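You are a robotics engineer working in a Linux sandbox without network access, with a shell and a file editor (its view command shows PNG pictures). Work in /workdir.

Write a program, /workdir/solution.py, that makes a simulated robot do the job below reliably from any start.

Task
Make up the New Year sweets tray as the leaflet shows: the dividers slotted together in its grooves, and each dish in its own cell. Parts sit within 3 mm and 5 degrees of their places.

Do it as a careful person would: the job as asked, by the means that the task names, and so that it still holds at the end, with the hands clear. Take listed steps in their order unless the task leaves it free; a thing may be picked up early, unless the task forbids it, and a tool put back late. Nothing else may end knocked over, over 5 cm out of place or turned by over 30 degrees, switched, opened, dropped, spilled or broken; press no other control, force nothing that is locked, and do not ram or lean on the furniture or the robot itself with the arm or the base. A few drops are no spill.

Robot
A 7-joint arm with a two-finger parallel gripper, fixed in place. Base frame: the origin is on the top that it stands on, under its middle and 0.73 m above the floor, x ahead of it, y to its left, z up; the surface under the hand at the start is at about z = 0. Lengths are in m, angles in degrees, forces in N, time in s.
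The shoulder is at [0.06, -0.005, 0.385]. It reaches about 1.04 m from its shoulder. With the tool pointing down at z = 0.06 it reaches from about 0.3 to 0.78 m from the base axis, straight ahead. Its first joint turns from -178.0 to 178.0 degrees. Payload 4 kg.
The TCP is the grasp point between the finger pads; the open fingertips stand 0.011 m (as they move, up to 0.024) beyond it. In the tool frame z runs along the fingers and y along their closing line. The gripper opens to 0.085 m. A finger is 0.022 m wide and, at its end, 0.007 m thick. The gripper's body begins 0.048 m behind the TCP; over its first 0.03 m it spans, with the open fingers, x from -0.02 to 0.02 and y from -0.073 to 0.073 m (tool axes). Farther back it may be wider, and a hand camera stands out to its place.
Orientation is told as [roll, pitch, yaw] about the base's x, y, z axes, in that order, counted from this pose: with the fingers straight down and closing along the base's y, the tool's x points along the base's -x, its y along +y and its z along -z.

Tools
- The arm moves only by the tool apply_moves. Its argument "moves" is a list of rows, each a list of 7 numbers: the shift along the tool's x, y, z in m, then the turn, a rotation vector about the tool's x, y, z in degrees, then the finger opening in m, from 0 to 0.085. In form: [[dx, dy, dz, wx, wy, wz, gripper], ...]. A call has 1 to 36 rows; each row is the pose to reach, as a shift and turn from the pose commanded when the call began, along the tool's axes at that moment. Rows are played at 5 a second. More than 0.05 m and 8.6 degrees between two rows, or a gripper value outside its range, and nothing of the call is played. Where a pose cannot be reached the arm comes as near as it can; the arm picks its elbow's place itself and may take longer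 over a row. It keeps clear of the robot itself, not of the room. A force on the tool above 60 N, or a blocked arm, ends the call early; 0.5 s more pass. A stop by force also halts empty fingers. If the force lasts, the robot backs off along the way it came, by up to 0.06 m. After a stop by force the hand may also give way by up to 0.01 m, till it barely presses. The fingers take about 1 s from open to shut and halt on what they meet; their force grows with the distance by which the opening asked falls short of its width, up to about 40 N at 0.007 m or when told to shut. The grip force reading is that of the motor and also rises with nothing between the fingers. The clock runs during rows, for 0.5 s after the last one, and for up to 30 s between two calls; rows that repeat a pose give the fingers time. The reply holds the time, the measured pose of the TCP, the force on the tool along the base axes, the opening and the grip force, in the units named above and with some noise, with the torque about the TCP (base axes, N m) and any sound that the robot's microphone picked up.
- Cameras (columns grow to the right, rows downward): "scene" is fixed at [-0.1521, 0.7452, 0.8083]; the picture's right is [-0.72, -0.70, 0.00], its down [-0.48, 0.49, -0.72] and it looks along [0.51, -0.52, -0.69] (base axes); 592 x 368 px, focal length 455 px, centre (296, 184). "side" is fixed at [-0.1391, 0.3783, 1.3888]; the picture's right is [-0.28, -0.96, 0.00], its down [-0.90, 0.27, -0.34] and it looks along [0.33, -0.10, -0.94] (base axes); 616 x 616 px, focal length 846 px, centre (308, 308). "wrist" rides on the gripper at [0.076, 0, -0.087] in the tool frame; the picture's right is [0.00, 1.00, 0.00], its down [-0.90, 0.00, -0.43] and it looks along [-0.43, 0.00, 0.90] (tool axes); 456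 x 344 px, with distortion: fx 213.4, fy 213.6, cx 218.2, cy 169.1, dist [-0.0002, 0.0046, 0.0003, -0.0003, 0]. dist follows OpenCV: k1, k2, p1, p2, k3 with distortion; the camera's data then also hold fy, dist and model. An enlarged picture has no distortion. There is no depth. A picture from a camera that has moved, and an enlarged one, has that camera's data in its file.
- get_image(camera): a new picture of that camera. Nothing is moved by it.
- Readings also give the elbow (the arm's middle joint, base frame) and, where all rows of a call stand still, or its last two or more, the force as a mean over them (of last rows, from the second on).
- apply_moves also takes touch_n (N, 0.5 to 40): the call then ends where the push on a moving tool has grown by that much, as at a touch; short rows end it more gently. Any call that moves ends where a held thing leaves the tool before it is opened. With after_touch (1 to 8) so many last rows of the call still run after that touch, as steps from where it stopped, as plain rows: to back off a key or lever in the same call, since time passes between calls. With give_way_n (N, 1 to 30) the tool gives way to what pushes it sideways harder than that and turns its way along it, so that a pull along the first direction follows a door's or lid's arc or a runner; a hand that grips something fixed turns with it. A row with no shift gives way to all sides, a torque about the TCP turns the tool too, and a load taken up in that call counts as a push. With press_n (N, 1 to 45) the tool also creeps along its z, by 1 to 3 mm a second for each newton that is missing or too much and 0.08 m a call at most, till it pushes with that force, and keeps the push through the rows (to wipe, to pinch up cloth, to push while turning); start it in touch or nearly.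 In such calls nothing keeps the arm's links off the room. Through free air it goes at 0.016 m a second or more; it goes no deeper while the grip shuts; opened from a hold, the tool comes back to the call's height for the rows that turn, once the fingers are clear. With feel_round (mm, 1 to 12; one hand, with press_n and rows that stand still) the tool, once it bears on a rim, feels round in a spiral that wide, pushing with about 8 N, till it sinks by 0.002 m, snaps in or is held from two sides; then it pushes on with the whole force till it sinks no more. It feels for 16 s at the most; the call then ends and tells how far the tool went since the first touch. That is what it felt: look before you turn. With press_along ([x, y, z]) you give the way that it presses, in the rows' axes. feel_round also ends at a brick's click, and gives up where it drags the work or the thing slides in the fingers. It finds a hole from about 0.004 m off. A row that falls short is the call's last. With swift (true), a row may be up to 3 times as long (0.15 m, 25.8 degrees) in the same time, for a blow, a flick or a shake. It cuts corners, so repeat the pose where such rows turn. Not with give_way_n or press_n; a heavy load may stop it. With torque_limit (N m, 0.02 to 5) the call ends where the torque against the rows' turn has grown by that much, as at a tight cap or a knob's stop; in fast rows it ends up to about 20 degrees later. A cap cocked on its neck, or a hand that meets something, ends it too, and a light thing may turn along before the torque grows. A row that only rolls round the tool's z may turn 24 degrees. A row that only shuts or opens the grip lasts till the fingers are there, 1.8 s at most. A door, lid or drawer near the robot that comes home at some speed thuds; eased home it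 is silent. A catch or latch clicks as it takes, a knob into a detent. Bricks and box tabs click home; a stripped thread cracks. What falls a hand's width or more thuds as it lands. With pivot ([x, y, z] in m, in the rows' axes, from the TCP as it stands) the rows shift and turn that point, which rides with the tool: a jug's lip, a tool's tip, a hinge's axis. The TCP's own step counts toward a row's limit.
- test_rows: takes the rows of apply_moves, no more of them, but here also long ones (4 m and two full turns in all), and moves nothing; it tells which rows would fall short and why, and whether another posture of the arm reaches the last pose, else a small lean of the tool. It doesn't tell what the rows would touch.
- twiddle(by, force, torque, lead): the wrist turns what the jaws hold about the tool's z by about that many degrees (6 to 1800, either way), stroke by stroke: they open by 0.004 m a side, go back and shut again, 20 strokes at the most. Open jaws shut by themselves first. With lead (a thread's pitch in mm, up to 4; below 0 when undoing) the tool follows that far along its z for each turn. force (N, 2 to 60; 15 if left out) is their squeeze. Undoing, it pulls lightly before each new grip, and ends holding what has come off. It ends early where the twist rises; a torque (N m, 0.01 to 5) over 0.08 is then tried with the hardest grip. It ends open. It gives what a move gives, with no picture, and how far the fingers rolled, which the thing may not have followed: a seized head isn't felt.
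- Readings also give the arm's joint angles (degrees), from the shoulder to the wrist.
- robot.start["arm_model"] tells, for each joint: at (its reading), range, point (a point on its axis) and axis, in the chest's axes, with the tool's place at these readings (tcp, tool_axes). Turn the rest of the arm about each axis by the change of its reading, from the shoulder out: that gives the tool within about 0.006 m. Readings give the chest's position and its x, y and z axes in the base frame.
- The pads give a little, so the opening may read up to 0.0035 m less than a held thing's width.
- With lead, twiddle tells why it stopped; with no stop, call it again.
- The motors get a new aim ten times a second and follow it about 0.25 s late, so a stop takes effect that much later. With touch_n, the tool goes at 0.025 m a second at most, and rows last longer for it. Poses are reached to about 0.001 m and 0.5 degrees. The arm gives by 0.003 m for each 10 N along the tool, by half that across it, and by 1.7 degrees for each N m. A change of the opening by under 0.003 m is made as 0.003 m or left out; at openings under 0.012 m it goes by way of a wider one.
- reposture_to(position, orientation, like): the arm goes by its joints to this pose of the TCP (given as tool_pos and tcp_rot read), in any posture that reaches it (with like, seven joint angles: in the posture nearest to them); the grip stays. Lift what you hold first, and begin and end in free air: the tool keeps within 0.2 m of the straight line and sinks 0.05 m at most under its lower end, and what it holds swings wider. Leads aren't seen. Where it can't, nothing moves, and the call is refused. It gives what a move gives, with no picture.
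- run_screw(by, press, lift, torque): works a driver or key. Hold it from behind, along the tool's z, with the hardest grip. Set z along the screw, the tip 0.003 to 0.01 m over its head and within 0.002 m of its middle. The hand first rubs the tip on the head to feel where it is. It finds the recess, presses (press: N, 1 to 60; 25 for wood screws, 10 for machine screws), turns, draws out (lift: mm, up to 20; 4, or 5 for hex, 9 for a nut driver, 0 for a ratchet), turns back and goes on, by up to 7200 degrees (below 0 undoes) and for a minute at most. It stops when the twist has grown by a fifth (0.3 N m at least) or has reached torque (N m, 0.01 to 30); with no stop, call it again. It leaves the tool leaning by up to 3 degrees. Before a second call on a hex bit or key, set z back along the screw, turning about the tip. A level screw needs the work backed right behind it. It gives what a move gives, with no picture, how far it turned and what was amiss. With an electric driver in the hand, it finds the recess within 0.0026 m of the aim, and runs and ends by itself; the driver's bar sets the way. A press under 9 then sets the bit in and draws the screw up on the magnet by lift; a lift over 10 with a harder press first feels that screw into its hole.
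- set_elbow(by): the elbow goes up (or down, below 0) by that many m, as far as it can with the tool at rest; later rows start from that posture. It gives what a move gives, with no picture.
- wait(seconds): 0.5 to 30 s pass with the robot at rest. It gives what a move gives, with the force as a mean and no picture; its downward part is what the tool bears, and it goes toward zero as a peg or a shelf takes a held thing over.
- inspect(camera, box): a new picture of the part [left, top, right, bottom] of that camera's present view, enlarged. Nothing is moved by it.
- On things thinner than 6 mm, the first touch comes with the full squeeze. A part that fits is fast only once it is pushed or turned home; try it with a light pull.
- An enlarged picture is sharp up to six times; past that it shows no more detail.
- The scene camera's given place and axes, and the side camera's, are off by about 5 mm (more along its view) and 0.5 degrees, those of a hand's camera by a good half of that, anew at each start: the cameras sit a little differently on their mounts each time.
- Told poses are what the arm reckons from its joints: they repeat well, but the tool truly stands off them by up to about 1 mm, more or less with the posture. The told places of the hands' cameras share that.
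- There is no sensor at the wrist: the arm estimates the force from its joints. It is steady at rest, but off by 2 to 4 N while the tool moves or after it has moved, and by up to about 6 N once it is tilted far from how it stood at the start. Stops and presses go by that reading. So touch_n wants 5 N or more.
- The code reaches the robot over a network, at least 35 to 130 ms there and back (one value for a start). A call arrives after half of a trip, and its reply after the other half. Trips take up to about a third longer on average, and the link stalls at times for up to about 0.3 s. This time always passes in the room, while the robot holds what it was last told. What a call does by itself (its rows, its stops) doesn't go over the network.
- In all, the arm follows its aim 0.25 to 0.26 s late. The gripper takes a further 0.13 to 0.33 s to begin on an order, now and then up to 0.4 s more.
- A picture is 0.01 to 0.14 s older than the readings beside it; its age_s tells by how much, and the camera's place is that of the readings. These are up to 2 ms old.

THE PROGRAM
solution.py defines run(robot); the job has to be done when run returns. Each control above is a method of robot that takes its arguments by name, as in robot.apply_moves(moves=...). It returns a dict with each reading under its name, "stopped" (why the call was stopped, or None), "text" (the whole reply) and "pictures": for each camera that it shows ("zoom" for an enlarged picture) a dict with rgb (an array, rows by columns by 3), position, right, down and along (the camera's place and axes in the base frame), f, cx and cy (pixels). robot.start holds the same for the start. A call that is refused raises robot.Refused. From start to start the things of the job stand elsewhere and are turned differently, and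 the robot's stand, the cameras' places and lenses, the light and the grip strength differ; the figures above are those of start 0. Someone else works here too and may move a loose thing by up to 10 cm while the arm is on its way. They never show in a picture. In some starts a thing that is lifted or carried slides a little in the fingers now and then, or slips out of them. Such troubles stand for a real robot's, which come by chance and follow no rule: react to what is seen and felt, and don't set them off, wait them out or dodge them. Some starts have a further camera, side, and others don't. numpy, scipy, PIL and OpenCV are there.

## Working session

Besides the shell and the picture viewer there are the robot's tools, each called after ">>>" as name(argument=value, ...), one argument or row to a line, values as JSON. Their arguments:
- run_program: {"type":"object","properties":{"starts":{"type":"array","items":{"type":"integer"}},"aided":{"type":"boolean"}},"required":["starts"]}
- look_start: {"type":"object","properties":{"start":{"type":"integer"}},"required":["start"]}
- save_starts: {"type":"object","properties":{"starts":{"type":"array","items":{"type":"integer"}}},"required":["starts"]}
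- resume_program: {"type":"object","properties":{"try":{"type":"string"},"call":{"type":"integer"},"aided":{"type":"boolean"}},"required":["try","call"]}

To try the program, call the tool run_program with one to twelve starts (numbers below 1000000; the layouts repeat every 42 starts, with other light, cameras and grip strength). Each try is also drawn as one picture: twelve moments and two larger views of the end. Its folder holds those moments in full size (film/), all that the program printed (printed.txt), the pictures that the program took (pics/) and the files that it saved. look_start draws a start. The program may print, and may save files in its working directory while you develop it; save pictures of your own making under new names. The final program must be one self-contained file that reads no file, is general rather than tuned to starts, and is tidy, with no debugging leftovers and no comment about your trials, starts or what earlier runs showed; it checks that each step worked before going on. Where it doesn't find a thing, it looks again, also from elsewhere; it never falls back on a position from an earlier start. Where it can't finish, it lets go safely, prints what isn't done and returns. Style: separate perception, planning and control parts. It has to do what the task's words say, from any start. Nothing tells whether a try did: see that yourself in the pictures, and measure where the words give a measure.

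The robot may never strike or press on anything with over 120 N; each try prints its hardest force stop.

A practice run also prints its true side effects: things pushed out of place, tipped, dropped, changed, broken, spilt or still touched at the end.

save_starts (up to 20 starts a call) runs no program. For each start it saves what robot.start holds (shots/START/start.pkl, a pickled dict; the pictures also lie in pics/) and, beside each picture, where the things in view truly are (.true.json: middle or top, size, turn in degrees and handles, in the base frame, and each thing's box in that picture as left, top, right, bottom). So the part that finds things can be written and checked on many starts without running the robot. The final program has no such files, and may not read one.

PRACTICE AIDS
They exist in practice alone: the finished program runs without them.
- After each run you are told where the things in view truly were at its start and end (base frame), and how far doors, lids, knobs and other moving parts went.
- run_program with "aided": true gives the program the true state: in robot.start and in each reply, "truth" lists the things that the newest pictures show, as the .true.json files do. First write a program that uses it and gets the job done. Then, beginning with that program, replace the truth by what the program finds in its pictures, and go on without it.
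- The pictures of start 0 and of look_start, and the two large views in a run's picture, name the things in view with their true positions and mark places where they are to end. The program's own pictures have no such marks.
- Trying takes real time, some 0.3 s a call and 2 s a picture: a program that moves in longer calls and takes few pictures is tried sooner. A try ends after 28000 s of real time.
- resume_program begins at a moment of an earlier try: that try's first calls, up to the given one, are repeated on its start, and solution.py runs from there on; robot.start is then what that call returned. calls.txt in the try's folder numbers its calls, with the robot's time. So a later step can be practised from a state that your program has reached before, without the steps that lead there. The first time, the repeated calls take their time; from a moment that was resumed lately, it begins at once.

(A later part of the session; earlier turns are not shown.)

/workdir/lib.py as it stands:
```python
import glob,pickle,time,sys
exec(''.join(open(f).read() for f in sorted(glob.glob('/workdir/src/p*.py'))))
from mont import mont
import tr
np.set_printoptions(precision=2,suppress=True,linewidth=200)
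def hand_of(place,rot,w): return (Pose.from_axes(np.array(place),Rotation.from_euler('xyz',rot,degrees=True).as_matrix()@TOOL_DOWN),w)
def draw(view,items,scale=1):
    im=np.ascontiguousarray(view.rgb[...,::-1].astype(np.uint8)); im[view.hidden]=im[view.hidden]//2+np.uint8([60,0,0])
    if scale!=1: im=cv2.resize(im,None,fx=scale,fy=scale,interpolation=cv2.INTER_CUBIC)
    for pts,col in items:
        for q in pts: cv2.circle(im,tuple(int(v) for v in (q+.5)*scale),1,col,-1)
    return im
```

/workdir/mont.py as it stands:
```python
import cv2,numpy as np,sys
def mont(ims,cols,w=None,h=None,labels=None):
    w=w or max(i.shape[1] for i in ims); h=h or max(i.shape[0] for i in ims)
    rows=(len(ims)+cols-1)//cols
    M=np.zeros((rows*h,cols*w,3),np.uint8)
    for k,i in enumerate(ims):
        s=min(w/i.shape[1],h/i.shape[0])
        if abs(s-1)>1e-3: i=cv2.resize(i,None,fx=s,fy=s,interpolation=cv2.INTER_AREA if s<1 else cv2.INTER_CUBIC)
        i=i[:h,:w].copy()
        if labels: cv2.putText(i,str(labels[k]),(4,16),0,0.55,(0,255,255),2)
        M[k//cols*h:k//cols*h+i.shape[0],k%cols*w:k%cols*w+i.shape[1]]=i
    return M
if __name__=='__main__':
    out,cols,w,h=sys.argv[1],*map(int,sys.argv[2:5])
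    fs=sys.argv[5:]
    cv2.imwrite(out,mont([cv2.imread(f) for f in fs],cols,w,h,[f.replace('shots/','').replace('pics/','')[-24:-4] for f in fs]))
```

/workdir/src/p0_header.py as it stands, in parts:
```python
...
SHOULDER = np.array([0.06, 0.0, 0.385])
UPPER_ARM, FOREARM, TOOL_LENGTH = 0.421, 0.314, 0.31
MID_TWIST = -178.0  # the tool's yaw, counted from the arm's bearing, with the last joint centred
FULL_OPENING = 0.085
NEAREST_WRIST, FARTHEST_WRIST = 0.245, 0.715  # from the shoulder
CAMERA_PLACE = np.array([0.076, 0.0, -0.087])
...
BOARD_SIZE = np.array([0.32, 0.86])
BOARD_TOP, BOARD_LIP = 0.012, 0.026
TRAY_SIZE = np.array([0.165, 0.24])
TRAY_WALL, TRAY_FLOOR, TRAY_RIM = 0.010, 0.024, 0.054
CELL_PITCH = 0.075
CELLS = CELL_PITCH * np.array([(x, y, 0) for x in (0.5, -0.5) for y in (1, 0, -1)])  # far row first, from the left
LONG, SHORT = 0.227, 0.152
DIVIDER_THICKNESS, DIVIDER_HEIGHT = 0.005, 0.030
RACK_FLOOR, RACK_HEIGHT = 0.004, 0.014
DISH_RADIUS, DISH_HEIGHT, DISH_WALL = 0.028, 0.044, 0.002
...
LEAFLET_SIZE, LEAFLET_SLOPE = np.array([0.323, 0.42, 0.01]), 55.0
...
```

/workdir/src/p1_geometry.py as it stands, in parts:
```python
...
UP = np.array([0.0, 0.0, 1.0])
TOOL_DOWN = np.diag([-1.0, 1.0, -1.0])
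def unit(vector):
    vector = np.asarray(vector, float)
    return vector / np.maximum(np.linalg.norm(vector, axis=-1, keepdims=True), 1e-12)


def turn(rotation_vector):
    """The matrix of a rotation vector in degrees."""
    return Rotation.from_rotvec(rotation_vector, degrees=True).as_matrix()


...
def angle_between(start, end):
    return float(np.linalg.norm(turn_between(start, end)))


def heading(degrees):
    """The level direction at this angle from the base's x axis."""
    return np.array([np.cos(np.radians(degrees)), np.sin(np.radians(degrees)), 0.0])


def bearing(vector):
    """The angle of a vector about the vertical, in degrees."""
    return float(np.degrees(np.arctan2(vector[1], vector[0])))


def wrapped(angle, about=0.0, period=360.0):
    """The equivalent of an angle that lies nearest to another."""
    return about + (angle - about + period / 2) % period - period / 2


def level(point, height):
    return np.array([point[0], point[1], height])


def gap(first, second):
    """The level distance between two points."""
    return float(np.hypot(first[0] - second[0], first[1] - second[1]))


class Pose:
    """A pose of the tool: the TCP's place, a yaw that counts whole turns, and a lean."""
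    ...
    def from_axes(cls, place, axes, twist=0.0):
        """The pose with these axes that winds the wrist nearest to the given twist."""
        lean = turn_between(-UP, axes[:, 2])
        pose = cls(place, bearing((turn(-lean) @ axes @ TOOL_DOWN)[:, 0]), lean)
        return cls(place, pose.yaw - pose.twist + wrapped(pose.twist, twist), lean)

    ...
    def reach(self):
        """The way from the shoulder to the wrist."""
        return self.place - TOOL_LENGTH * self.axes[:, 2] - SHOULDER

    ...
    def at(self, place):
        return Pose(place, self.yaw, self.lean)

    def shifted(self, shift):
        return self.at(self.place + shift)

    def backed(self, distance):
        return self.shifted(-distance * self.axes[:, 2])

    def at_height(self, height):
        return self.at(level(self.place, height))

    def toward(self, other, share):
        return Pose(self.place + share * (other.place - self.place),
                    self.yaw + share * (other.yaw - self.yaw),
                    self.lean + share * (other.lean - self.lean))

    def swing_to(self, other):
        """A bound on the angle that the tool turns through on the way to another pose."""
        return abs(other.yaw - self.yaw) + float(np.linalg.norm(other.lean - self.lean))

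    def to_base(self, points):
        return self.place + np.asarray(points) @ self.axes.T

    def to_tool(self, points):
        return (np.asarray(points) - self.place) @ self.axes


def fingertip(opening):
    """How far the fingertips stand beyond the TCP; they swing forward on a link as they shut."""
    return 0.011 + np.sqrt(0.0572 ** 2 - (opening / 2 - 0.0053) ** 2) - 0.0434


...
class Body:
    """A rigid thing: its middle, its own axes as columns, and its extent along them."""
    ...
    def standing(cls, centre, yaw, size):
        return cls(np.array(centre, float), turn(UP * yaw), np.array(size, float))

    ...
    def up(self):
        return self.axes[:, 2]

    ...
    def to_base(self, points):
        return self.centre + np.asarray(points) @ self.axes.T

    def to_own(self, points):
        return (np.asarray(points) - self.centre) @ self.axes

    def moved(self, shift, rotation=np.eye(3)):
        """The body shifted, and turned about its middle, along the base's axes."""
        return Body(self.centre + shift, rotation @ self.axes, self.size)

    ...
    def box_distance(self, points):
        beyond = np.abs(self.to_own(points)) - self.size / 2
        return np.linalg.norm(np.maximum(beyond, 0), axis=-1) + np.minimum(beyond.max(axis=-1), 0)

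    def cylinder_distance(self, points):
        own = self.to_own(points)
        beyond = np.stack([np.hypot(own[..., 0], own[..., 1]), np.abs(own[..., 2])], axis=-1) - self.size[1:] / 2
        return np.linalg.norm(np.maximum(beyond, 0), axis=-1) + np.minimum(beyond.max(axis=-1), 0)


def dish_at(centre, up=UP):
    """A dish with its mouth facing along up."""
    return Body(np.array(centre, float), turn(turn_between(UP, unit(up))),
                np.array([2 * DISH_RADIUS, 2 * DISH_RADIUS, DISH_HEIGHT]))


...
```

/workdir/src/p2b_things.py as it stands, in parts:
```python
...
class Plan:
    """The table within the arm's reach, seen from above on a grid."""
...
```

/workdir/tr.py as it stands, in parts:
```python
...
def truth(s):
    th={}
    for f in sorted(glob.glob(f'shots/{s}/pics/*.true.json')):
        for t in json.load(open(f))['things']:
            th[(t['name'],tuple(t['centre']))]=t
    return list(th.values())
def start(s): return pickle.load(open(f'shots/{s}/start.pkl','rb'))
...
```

>>> run_program(
  starts=[0],
)

```text
start 0: the program ran to its end; ended at 21 s after 181 calls; force stops 0; side effects: none; picture: runs/013_start0/film.png
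truly, at the start (base frame, m): long divider middle [0.44, 0.145, 0.031], turned -90.0 degrees; short divider middle [0.37, -0.075, 0.031], turned 0.0 degrees; short divider middle [0.37, -0.135, 0.031], turned 0.0 degrees; yellow sweets dish middle [0.399, 0.599, 0.027], turned -175.0 degrees; green sweets dish middle [0.356, -0.19, 0.034], turned -56.0 degrees; white sweets dish middle [0.304, 0.368, 0.034], turned -36.0 degrees; blue sweets dish middle [0.306, 0.463, 0.034], turned 161.0 degrees; pink sweets dish middle [0.435, 0.362, 0.034], turned 143.0 degrees; purple sweets dish middle [0.315, 0.563, 0.034], turned -163.0 degrees; sweets tray leaflet middle [0.594, 0.142, 0.133], turned -90.0 degrees; lacquer sweets tray middle [0.313, 0.145, 0.033], turned -90.0 degrees; sweets board middle [0.325, 0.145, 0.013], turned -90.0 degrees
truly, at the end (base frame, m): long divider middle [0.44, 0.145, 0.031], turned -90.0 degrees; short divider middle [0.37, -0.075, 0.031], turned 0.0 degrees; short divider middle [0.37, -0.135, 0.031], turned 0.0 degrees; yellow sweets dish middle [0.399, 0.599, 0.027], turned -175.0 degrees; green sweets dish middle [0.356, -0.19, 0.034], turned -56.0 degrees; white sweets dish middle [0.304, 0.368, 0.034], turned -36.0 degrees; blue sweets dish middle [0.306, 0.463, 0.034], turned 161.0 degrees; pink sweets dish middle [0.435, 0.362, 0.034], turned 143.0 degrees; purple sweets dish middle [0.315, 0.563, 0.034], turned -163.0 degrees; sweets tray leaflet middle [0.594, 0.142, 0.133], turned -90.0 degrees; lacquer sweets tray middle [0.313, 0.145, 0.033], turned -90.0 degrees; sweets board middle [0.325, 0.145, 0.013], turned -90.0 degrees
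grees about the base axes)
{'at': [-2.47, 25.03, -37.73, 104.36, 18.17, 56.65, 137.29], 'range': [[-175.0, 175.0], [-126.0, 126.0], [-175.0, 175.0], [2.0, 145.0], [-175.0, 175.0], [-117.0, 117.0], [-175.0, 175.0]], 'point': [[0.06, 0.0, -0.1283], [0.0598, -0.0054, 0.0], [0.1484, -0.0156, 0.1907], [0.234, -0.0142, 0.3829], [0.3588, 0.1091, 0.2702], [0.4237, 0.1693, 0.212], [0.4239, 0.1693, 0.0446]], 'axis': [[0.0, 0.0, 1.0], [0.0431, 0.9991, 0.0], [-0.4227, 0.0182, -0.9061], [-0.5199, 0.814, 0.259], [-0.6143, -0.5669, 0.5488], [-0.6791, 0.7341, -0.0018], [-0.002, 0.0006, 1.0]], 'slides': [False, False, False, False, False, False, False], 'tcp': [0.4242, 0.1693, -0.0975], 'tool_axes': [[-1.0, -0.0011, -0.002], [-0.0011, 1.0, -0.0006], [0.002, -0.0006, -1.0]]}
[0.24, 0.45, 0.04] 35 0:0.46 1(88)1(-92) 45:0.34 1(143)1(-37) 90:0.34 1(-149)1(31) 135:0.45 1(-94)1(86) 180:0.58 1(-54)1(126) 225:0.66 1(-19)1(161) 270:0.66 1(14)1(-166) 315:0.59 1(48)1(-132)
[0.24, 0.45, 0.04] 55 0:0.49 1(79)1(-101) 45:0.32 1(133)1(-47) 90:0.31 1(-139)1(41) 135:0.48 1(-84)1(96) 180:0.65 1(-48)1(132) 225:0.74 0(-17)0(163) 270:0.75 0(12)0(-168) 315:0.65 1(43)1(-137)
[0.24, 0.45, 0.04] 65 0:0.51 1(75)1(-105) 45:0.33 1(129)1(-51) 90:0.33 1(-135)1(45) 135:0.50 1(-81)1(99) 180:0.68 1(-46)1(134) 225:0.78 0(-17)0(163) 270:0.78 0(12)0(-168) 315:0.68 1(41)1(-139)
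[0.25, -0.15, 0.04] 35 0:0.18 0(-97)0(83) 45:0.30 1(-60)1(120) 90:0.39 1(-32)1(148) 135:0.43 1(-6)1(174) 180:0.41 1(20)1(-160) 225:0.33 1(47)1(-133) 270:0.21 0(80)0(-100) 315:0.11 0(154)0(-26)
[0.25, -0.15, 0.04] 55 0:0.23 0(-69)0(111) 45:0.37 1(-49)1(131) 90:0.48 1(-27)1(153) 135:0.52 1(-5)1(175) 180:0.50 1(17)1(-163) 225:0.41 1(38)1(-142) 270:0.27 0(59)0(-121) 315:0.17 0(62)0(-118)
[0.25, -0.15, 0.04] 65 0:0.28 0(-61)0(119) 45:0.41 1(-46)1(134) 90:0.52 1(-26)1(154) 135:0.56 1(-5)1(175) 180:0.54 1(16)1(-164) 225:0.45 1(36)1(-144) 270:0.31 0(53)0(-127) 315:0.22 0(33)0(-147)
[0.4, -0.3, 0.04] 35 0:0.35 1(-120)1(60) 45:0.49 1(-74)1(106) 90:0.59 1(-37)1(143) 135:0.64 1(-5)1(175) 180:0.61 1(28)1(-152) 225:0.51 1(64)1(-116) 270:0.37 1(108)1(-72) 315:0.29 1(172)1(-8)
[0.4, -0.3, 0.04] 55 0:0.35 1(-108)1(72) 45:0.53 1(-65)1(115) 90:0.67 1(-34)1(146) 135:0.73 0(-4)0(176) 180:0.69 1(25)0(-155) 225:0.56 1(56)1(-124) 270:0.38 1(96)1(-84) 315:0.26 0(170)0(-10)
[0.4, -0.3, 0.04] 65 0:0.37 1(-103)1(77) 45:0.56 1(-63)1(117) 90:0.71 1(-32)1(148) 135:0.76 0(-4)0(176) 180:0.72 1(24)0(-156) 225:0.59 1(54)1(-126) 270:0.40 1(91)1(-89) 315:0.28 0(169)0(-11)
```

```bash
cd /workdir && head -6 runs/013_start0/printed.txt
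```

```text
0.07 0.07 0.33/0.279:1 0.32/0.269:1 0.31/0.26:1 0.3/0.25:1 0.29/0.24:1 0.28/0.231:0 0.2755/0.227:0 0.27/0.221:0 0.26/0.212:0
0.1 0.07 0.33/0.28:1 0.32/0.27:1 0.31/0.261:1 0.3/0.251:1 0.29/0.242:1 0.28/0.232:1 0.2755/0.228:0 0.27/0.223:0 0.26/0.213:0
0.14 0.07 0.33/0.286:1 0.32/0.277:1 0.31/0.268:1 0.3/0.258:1 0.29/0.249:1 0.28/0.24:1 0.2755/0.236:1 0.27/0.231:1 0.26/0.222:0
0.2 0.07 0.33/0.306:1 0.32/0.297:1 0.31/0.288:1 0.3/0.28:1 0.29/0.271:1 0.28/0.263:1 0.2755/0.259:1 0.27/0.254:1 0.26/0.246:1
would fall short: row 4 (row 4: joint 4 at its end (1 is at the shoulder); short by 0.027 m and 0.0 degrees; no clear posture reaches the last pose from here; it does with the tool turned by [13.0, 7.0, 0.0] degrees about the base axes)
{'at': [-2.47, 25.03, -37.73, 104.36, 18.17, 56.65, 137.29], 'range': [[-175.0, 175.0], [-126.0, 126.0], [-175.0, 175.0], [2.0, 145.0], [-175.0, 175.0], [-117.0, 117.0], [-175.0, 175.0]], 'point': [[0.06, 0.0, -0.1283], [0.0598, -0.0054, 0.0], [0.1484, -0.0156, 0.1907], [0.234, -0.0142, 0.3829], [0.3588, 0.1091, 0.2702], [0.4237, 0.1693, 0.212], [0.4239, 0.1693, 0.0446]], 'axis': [[0.0, 0.0, 1.0], [0.0431, 0.9991, 0.0], [-0.4227, 0.0182, -0.9061], [-0.5199, 0.814, 0.259], [-0.6143, -0.5669, 0.5488], [-0.6791, 0.7341, -0.0018], [-0.002, 0.0006, 1.0]], 'slides': [False, False, False, False, False, False, False], 'tcp': [0.4242, 0.1693, -0.0975], 'tool_axes': [[-1.0, -0.0011, -0.002], [-0.0011, 1.0, -0.0006], [0.002, -0.0006, -1.0]]}
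```

```bash
cd /workdir
sed -i 's/NEAREST_WRIST, FARTHEST_WRIST = 0.245, 0.715/NEAREST_WRIST, FARTHEST_WRIST = 0.252, 0.715/' src/p0_header.py
cat > src/p3_planning.py <<'EOF'
# ----------------------------------------------------------------------------
# Planning
# ----------------------------------------------------------------------------

DISH_OPENING = 0.070
APPROACH = 0.035  # the last stretch to a grasp runs along the fingers
ROBOT_BASE = Body.standing((0.0, 0.07, 0.05), 0, (0.28, 0.38, 0.12))


@dataclass
class Scene:
    """Where everything is believed to be. Dividers go by their number, dishes by their colour."""
    tray: Body = None
    board: Body = None
    leaflet: Body = None
    racks: list = field(default_factory=list)
    things: dict = field(default_factory=dict)

    def slot(self, number):
        """The place of a divider in the tray; number 0 is the long one."""
        offset, yaw, length = ((0, 90, LONG), (0.5, 0, SHORT), (-0.5, 0, SHORT))[number]
        centre = level(self.tray.to_base((0, offset * CELL_PITCH, 0)), TRAY_RIM - DIVIDER_HEIGHT / 2)
        return Body.standing(centre, self.tray.yaw + yaw, (length, DIVIDER_THICKNESS, DIVIDER_HEIGHT))

    def cell(self, number):
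        """The place of a dish in the tray."""
        return dish_at(level(self.tray.to_base(CELLS[number]), TRAY_FLOOR + DISH_HEIGHT / 2))

    def support(self, places):
        """The height of the ground at these places on the plan."""
        points = np.insert(places, 2, BOARD_TOP / 2, axis=-1)
        in_tray = self.tray.box_distance(points + UP * BOARD_TOP) < 0
        return np.select([in_tray, self.board.box_distance(points) < 0], [TRAY_FLOOR, BOARD_TOP], 0.0)

    def fixtures(self):
        """Boxes for all that stays put."""
        def part(body, offset, size, top):
            return Body.standing(level(body.to_base((*offset, 0)), top / 2), body.yaw, (*size, top))

        edge = (TRAY_SIZE - TRAY_WALL) / 2
        boxes = [ROBOT_BASE, self.leaflet, self.board, *self.racks, part(self.tray, (0, 0), TRAY_SIZE, TRAY_FLOOR),
                 part(self.board, (BOARD_SIZE[0] / 2 - 0.004, 0), (0.01, BOARD_SIZE[1]), BOARD_LIP)]
        for side in (-1, 1):
            boxes.append(part(self.tray, (side * edge[0], 0), (TRAY_WALL, TRAY_SIZE[1]), TRAY_RIM))
            boxes.append(part(self.tray, (0, side * edge[1]), (TRAY_SIZE[0], TRAY_WALL), TRAY_RIM))
        return boxes

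    def distances(self, points, without=None):
        """How far each point is from the table and from all but one thing; exact up to 0.1 m."""
        middle = points.reshape(-1, 3).mean(axis=0)
        spread = np.linalg.norm(points - middle, axis=-1).max()
        measures = [box.box_distance for box in self.fixtures()]
        measures += [thing.cylinder_distance if name in SWEETS else thing.box_distance
                     for name, thing in self.things.items() if name != without]
        return np.min([points[..., 2]] + [measure(points) for measure in measures
                                          if measure(middle) < spread + 0.1], axis=0)

    def clearances(self, poses, opening, without=None):
        """The least gap between the hand and anything else, for each pose."""
        points, radii = hand_spheres(opening)
        return (self.distances(np.array([pose.to_base(points) for pose in poses]), without) - radii).min(axis=1)


def hand_spheres(opening):
    """Points along the edges of the gripper, and spheres for its camera and the wrist."""
    shares = np.array(list(itertools.product((0, 0.2, 0.5, 1), (0, 1), (0, 0.5, 1))))
    points = [ndimage.map_coordinates(part[..., k], shares.T, order=1)
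              for part in hand_parts(opening) for k in range(3)]
    points = np.array(points).reshape(-1, 3, len(shares)).transpose(0, 2, 1).reshape(-1, 3)
    spheres = [(*(CAMERA_PLACE - (0, 0, 0.008)), 0.034)] + [(0, 0, z, 0.05) for z in np.arange(-0.11, -0.35, -0.04)]
    spheres = np.vstack([np.insert(points, 3, 0, axis=1), spheres])
    return spheres[:, :3], spheres[:, 3]


def within_reach(pose):
    """Whether the arm takes this pose with its elbow up and some room left in its joints."""
    distance, direction = np.linalg.norm(pose.reach), unit(pose.reach)
    if not NEAREST_WRIST <= distance <= FARTHEST_WRIST or abs(pose.twist) > 160:
        return False
    along = (UPPER_ARM ** 2 - FOREARM ** 2 + distance ** 2) / (2 * distance)
    elbow = along * direction + np.sqrt(UPPER_ARM ** 2 - along ** 2) * unit(UP - direction[2] * direction)
    return angle_between(pose.reach - elbow, pose.axes[:, 2]) < 110


def leaned_into_reach(pose, pivot=None):
    """The pose, leaned about a point toward or away from the robot as far as the arm's reach asks for."""
    pivot = pose.place if pivot is None else pivot
    for _ in range(30):
        distance = np.linalg.norm(pose.reach)
        way = int(distance > FARTHEST_WRIST - 0.001) - int(distance < NEAREST_WRIST + 0.001)
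        if not way:
            break
        leaned = Pose(pose.place, pose.yaw, pose.lean + 2 * way * unit(np.cross(pivot - SHOULDER, UP)))
        pose = leaned.at(pivot - leaned.axes @ pose.to_tool(pivot))
    return pose


def viewpoint(target, distance, twist=0.0):
    """A pose that points at the target from above, with the TCP at this distance."""
    return leaned_into_reach(Pose(target + UP * distance, bearing(target - SHOULDER) + MID_TWIST + twist), target)


def route(scene, start, end, below=0.0):
    """Poses that lead from start to end over everything; below is how far a held thing hangs under the TCP."""
    points, radii = hand_spheres(DISH_OPENING)
    top = max([TRAY_RIM] + [thing.centre[2] + DISH_RADIUS for thing in scene.things.values()])
    count = int(max(gap(start.place, end.place) / 0.08, start.swing_to(end) / 30)) + 1
    poses = []
    for share in np.linspace(0, 1, count + 1):
        pose = start.toward(end, share)
        hanging = max(below, -np.min(points @ pose.axes[2] - radii))
        pose = pose.at_height(max(pose.place[2], top + 0.012 + hanging))
        while scene.leaflet and np.min(scene.leaflet.box_distance(pose.to_base(points)) - radii) < 0.012:
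            pose = pose.shifted(0.01 * scene.leaflet.up)
        poses.append(leaned_into_reach(pose))
    return poses + [end]


def divider_grasp(scene, number):
    """The grasp on a standing divider by its faces, and the finger opening for it; None where there is no room."""
    divider, options = scene.things[number], []
    along = divider.size[0] / 2 - 0.092
    target = scene.slot(number)
    for half_turns, opening in itertools.product((0, 1), (0.03, 0.018)):
        pose = Pose.from_axes(divider.centre, turn(UP * (divider.yaw + 180 * half_turns)) @ TOOL_DOWN)
        pose = pose.shifted(along * pose.axes[:, 0] + UP * (DIVIDER_HEIGHT / 2 + 0.006))
        room = scene.clearances([pose], opening, without=number)[0]
        if within_reach(pose) and room > 0.001:
            cost = abs(pose.twist) / 200 + abs(wrapped(pose.yaw - target.yaw, period=180)) / 400
            options.append((cost - min(room, 0.006) * 200 - opening, pose, opening))
    return min(options, key=lambda option: option[0])[1:] if options else None


def tool_for(held, holding, goal):
    """The pose that brings a held thing to its goal, when the tool now stands at holding."""
    axes = goal.axes @ held.axes.T @ holding.axes
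    return Pose.from_axes(goal.centre - axes @ holding.to_tool(held.centre), axes, holding.twist)


def dish_grasps(scene, colour, dish, slant, most_tilt):
    """The cheapest sound grasps across a dish with the fingers at this slant to its axis, as (cost, pose)."""
    share = np.clip((abs(slant) - 15) / 75, 0, 1)
    pinch = dish.to_base(UP * (DISH_HEIGHT / 2 - 0.008) * (1 - share))
    poses = []
    for roll in range(0, 360, 15):
        axes = turn(dish.up * roll) @ dish.axes @ turn((0, slant, 0)) @ TOOL_DOWN
        if angle_between(axes[:, 2], -UP) <= most_tilt and abs(axes[2, 1]) < 0.4:
            pose = Pose.from_axes(pinch, axes).backed(fingertip(2 * DISH_RADIUS) - 0.008 - 0.002 * share)
            if all(within_reach(p) for p in (pose, pose.backed(APPROACH), pose.shifted(UP * 0.05))):
                poses.append(pose)
    if not poses:
        return []
    in_tray = scene.support(dish.centre[:2]) == TRAY_FLOOR
    rooms = scene.clearances(poses, 0.062 if in_tray else DISH_OPENING, without=colour)
    grasps = [(pose.tilt / 20 + (pose.twist / 150) ** 4 + 2 * abs(pose.axes[2, 1])
               + 2 * max(1 - room / 0.008, 0), pose) for pose, room in zip(poses, rooms) if room > 0.0005]
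    return sorted(grasps, key=lambda grasp: grasp[0])[:2]


def free_places(scene, colour):
    """A few places on the board, apart from each other, with the most room and the easiest reach."""
    points = Plan.points(BOARD_TOP + DISH_RADIUS)[::3, ::3].reshape(-1, 3)
    points = points[np.all(np.abs(scene.board.to_own(points)[:, :2]) < BOARD_SIZE / 2 - 0.045, axis=1)]
    raised = Scene(scene.tray, scene.board.moved(-UP), scene.leaflet, scene.racks, scene.things)
    room = raised.distances(points + UP * 0.008, without=colour)
    others = [scene.tray.box_distance(points)] + [thing.cylinder_distance(points) for name, thing
                                                  in scene.things.items() if name != colour and name in SWEETS]
    score = (np.minimum(np.min(others, axis=0), 0.09) - 0.2 * np.abs(np.linalg.norm((points - SHOULDER)[:, :2], axis=1) - 0.43)
             - 0.05 * np.linalg.norm(points - scene.things[colour].centre, axis=1))
    places = []
    for point in points[np.argsort(-score)][room[np.argsort(-score)] > 0.04]:
        if len(places) < 3 and all(gap(point, place) > 0.08 for place in places):
            places.append(point)
    return places


def dish_moves(scene, colour, cell):
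    """Ways to take a dish toward its cell, best first, as (grasp, release, goal).

    It goes straight into its cell if it can; else it is stood on the board; else it is laid where it can be stood up.
    """
    dish = scene.things[colour]
    small, large = (0, -5, 5, -10, 10), [sign * angle for angle in range(15, 150, 10) for sign in (-1, 1)]
    grasps = {slant: dish_grasps(scene, colour, dish, slant, 65) for slant in (*small, *large)}
    places = free_places(scene, colour)
    stages = [([scene.cell(cell)], small, 12),
              ([dish_at(level(place, BOARD_TOP + DISH_HEIGHT / 2)) for place in places], grasps, 65),
              ([dish_at(place, heading(bearing(place - SHOULDER) + side)) for place in places for side in (-70, 70)]
               if dish.tilt > 45 else [], grasps, 65)]
    for goals, slants, most_tilt in stages:
        moves = [(cost + other_cost + 0.2 * rank + grasp.swing_to(release) / 720, grasp, release, goal)
                 for slant in slants if grasps[slant]
                 for rank, goal in enumerate(goals)
                 for other_cost, release in dish_grasps(scene, colour, goal, slant, most_tilt)
                 for cost, grasp in grasps[slant]]
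        for move in sorted(moves, key=lambda move: move[0])[:4]:
            yield move[1:]


EOF
cat > t10.py <<'EOF'
exec(open('lib.py').read())
def scene_of(s):
    T=tr.truth(s); y0=[t for t in T if 'long' in t['name']][0]['centre'][1]
    sc=Scene(Body.standing([.313,y0,.033],0,[.165,.24,.042]),Body.standing([.325,y0,.006],0,[.32,.86,.012]),Body(np.array([.587,y0,.132]),turn([0,-55,0]),LEAFLET_SIZE))
    for c,yaw,L in (([.44,y0,.019],90,.227),([.37,y0-.22,.019],0,.152),([.37,y0-.28,.019],0,.152)): sc.racks.append(Body.standing(c,yaw,[.75*L,.05,.014]))
    for k in range(3): sc.things[k]=sc.slot(k)
    for t in T:
        if 'dish' in t['name']:
            sg=np.sign(t['centre'][1]-y0); a=np.radians(t['tilt'])
            sc.things[t['name'].split()[0]]=dish_at(t['centre'],[0,sg*np.sin(a),np.cos(a)])
    return sc
if __name__=='__main__':
  for s in map(int,sys.argv[1:]) if sys.argv[1:] else range(42):
    sc=scene_of(s); out=[]; t0=time.time()
    for k,c in enumerate(['yellow','green','white','blue','pink','purple']):
        if c not in sc.things: out.append(c+'?'); continue
        o=c[:2]
        for n in range(4):
            m=next(dish_moves(sc,c,k),None)
            if m is None: o+=' STUCK'; break
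            g,r,goal=m; room=sc.clearances([g],DISH_OPENING,c)[0]; room2=sc.clearances([r],.062,c)[0]
            if n or g.tilt>1 or r.tilt>1 or room<.006: o+=' [%.0f/%.0f r%.0f/%.0f %s]'%(g.tilt,r.tilt,room*1e3,room2*1e3,'' if goal.centre[2]>.045 else ('L' if goal.tilt>45 else 'U')+'%.2f,%.2f'%tuple(goal.centre[:2]))
            sc.things[c]=goal
            if gap(goal.centre,sc.cell(k).centre)<.001: break
        if len(o)>2: out.append(o)
    print(s,' '.join(out),'%.0fs'%(time.time()-t0),flush=True)
EOF
python3 t10.py 0 2 4 24 27 33
```

```text
0 ye [3/15 r20/24 U0.22,0.42] [10/10 r26/1 ] gr [10/10 r17/1 ] wh [10/10 r28/1 ] bl [10/10 r30/1 ] pi [10/10 r16/1 ] pu [10/10 r30/1 ] 2s
2 ye [36/35 r15/13 L0.22,0.50] [25/65 r14/13 U0.22,0.50] [10/10 r30/1 ] gr [10/10 r27/1 ] wh [10/10 r15/1 ] bl [10/10 r28/1 ] pi [10/10 r25/1 ] pu [10/10 r30/1 ] 2s
4 ye [10/10 r18/1 ] gr [10/10 r30/1 ] wh [10/10 r24/1 ] bl [16/15 r18/16 L0.22,0.46] [45/45 r15/17 U0.22,0.46] [10/10 r30/1 ] pi [10/10 r18/1 ] pu [10/10 r30/1 ] 2s
24 ye [37/55 r8/15 U0.22,0.55] [10/10 r30/1 ] gr [10/10 r30/1 ] wh [10/10 r11/1 ] bl [15/15 r12/27 U0.22,0.55] [10/10 r30/1 ] pi [10/10 r16/1 ] pu [10/10 r30/1 ] 2s
27 ye [10/10 r21/1 ] gr [44/45 r16/12 U0.43,-0.08] [10/10 r30/1 ] wh [10/10 r23/1 ] bl [10/10 r22/1 ] pi [10/10 r16/1 ] pu [10/10 r30/1 ] 2s
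33 ye [10/10 r23/1 ] gr [44/45 r16/12 U0.43,-0.08] [10/10 r30/1 ] wh [10/10 r30/1 ] bl [10/10 r18/1 ] pi [10/10 r18/1 ] pu [10/10 r30/1 ] 2s
```

```bash
cd /workdir && python3 - <<'EOF'
s=open('src/p3_planning.py').read()
old=s[s.index('def free_places'):s.index('def dish_moves')]
new='''def free_places(scene, colour):
    """A few places on the board, apart from each other, with the most room and the easiest reach."""
    points = Plan.points(BOARD_TOP + RACK_HEIGHT)[::3, ::3].reshape(-1, 3)
    points = points[np.all(np.abs(scene.board.to_own(points)[:, :2]) < BOARD_SIZE / 2 - 0.045, axis=1)]
    others = [scene.tray, *scene.racks, *(thing for name, thing in scene.things.items() if name != colour)]
    room = np.min([other.box_distance(points) for other in others], axis=0)
    radius = np.linalg.norm((points - SHOULDER)[:, :2], axis=1)
    way = np.linalg.norm(points - scene.things[colour].centre, axis=1)
    order = np.argsort(0.2 * np.abs(radius - 0.43) + 0.05 * way - np.minimum(room, 0.09))
    places = []
    for point in points[order][room[order] > 0.045]:
        if len(places) < 3 and all(gap(point, place) > 0.08 for place in places):
            places.append(point)
    return places


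'''
s=s.replace(old,new)
s=s.replace("[dish_at(place, heading(bearing(place - SHOULDER) + side)) for place in places for side in (-70, 70)]\n               if dish.tilt > 45 else []","[dish_at(level(place, BOARD_TOP + DISH_RADIUS), heading(bearing(place - SHOULDER) + side))\n                for place in places for side in (-70, 70) if dish.tilt > 45]")
s=s.replace("return dish_at(level(self.tray.to_base(CELLS[number]), TRAY_FLOOR + DISH_HEIGHT / 2))","dish = dish_at(level(self.tray.to_base(CELLS[number]), TRAY_FLOOR + DISH_HEIGHT / 2))\n        return dish.moved(0, self.tray.axes)")
old=s[s.index("    in_tray = scene.support(dish"):s.index("    return sorted(grasps")]
new='''    rooms = scene.clearances(poses, dish_opening(scene, dish), without=colour)
    grasps = [(pose.tilt / 10 + (pose.twist / 150) ** 4 + 2 * abs(pose.axes[2, 1])
               + 2 * max(1 - room / 0.008, 0), pose) for pose, room in zip(poses, rooms) if room > 0]
'''
s=s.replace(old,new)
s=s.replace('''def dish_grasps(''','''def dish_opening(scene, dish):
    """How wide the fingers stand round a dish: there is little room in a cell."""
    return CELL_OPENING if scene.tray.box_distance(dish.centre) < 0 else DISH_OPENING


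def dish_grasps(''')
s=s.replace("DISH_OPENING = 0.070","DISH_OPENING, CELL_OPENING = 0.070, 0.060")
open('src/p3_planning.py','w').write(s)
EOF
sed -i 's/\[r\],.062,c/[r],.060,c/' t10.py; python3 t10.py
```

```text
0 ye [3/15 r20/19 U0.43,0.48] [0/0 r19/1 ] pu [10/10 r30/1 ] 2s
1 bl [10/10 r20/1 ] 1s
2 ye [30/25 r6/13 L0.22,0.50] [25/65 r14/13 U0.22,0.50] [0/0 r32/1 ] pu [5/5 r31/1 ] 2s
3  2s
4 bl [16/15 r18/16 L0.22,0.46] [45/45 r15/17 U0.22,0.46] [0/0 r32/1 ] 2s
5 pu [4/6 r20/16 L0.23,0.40] [45/45 r14/17 U0.23,0.40] [10/10 r30/1 ] 2s
6 ye [25/25 r25/23 U0.22,0.56] [0/0 r32/1 ] bl [35/35 r8/20 U0.22,0.55] [0/0 r32/1 ] pu [5/5 r30/1 ] 2s
7 pu [5/5 r31/1 ] 2s
8 gr [19/0 r28/1 ] bl [10/10 r30/1 ] 2s
9 ye [5/5 r17/1 ] bl [5/5 r31/1 ] 2s
10  2s
11 bl [5/25 r25/23 U0.22,0.41] [0/0 r32/1 ] pu [5/5 r31/1 ] 2s
12 ye [5/5 r31/1 ] pu [10/10 r16/1 ] 1s
13 bl [15/35 r23/20 U0.22,0.46] [0/0 r32/1 ] 2s
14 ye [10/10 r17/1 ] bl [10/10 r21/1 ] 1s
15 bl [10/10 r16/1 ] 2s
16 pu [10/10 r30/1 ] 2s
17 ye [5/5 r20/1 ] bl [5/5 r31/1 ] 2s
18 pu [5/5 r31/1 ] 2s
19 pu [10/10 r30/1 ] 2s
20 bl [10/10 r21/1 ] 2s
21 ye [5/5 r15/1 ] bl [25/25 r25/23 U0.22,0.55] [0/0 r32/1 ] 2s
22 bl [5/5 r22/1 ] 2s
23 pu [10/10 r30/1 ] 2s
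24 ye [37/55 r8/15 U0.22,0.55] [0/0 r32/1 ] bl [15/15 r12/26 U0.22,0.55] [0/0 r32/1 ] pu [5/5 r31/1 ] 2s
25 ye [5/5 r25/1 ] gr [19/0 r32/1 ] bl [15/15 r26/26 U0.22,0.50] [0/0 r32/1 ] 2s
26 pu [5/5 r27/1 ] 2s
27 gr [44/45 r16/12 U0.43,-0.08] [0/0 r32/1 ] bl [10/10 r22/1 ] pu [5/5 r31/1 ] 2s
28 pu [5/5 r31/1 ] 2s
29 gr [44/45 r16/12 U0.43,-0.13] [0/0 r29/1 ] bl [5/5 r19/1 ] 2s
30 bl [16/35 r22/20 U0.22,0.46] [0/0 r32/1 ] 2s
31 pu [10/10 r30/1 ] 2s
32 bl [5/5 r17/1 ] pu [5/5 r31/1 ] 2s
33 ye [5/5 r25/1 ] gr [44/45 r16/12 U0.43,-0.08] [0/0 r32/1 ] 2s
34 bl [5/5 r18/1 ] 2s
35 ye [10/10 r20/1 ] gr [22/0 r32/1 ] bl [25/25 r25/23 U0.22,0.55] [0/0 r32/1 ] pu [5/5 r31/1 ] 2s
36 bl [15/15 r15/26 U0.22,0.50] [0/0 r32/1 ] 2s
37 bl [16/15 r18/16 L0.22,0.46] [45/45 r15/17 U0.22,0.46] [0/0 r32/1 ] 2s
38 bl [10/15 r24/26 U0.28,0.37] [0/0 r32/1 ] pu [10/10 r30/1 ] 2s
39 pu [10/10 r30/1 ] 2s
40 bl [15/35 r23/20 U0.22,0.46] [0/0 r32/1 ] 2s
41 bl [15/15 r29/26 U0.22,0.50] [0/0 r32/1 ] 2s
```

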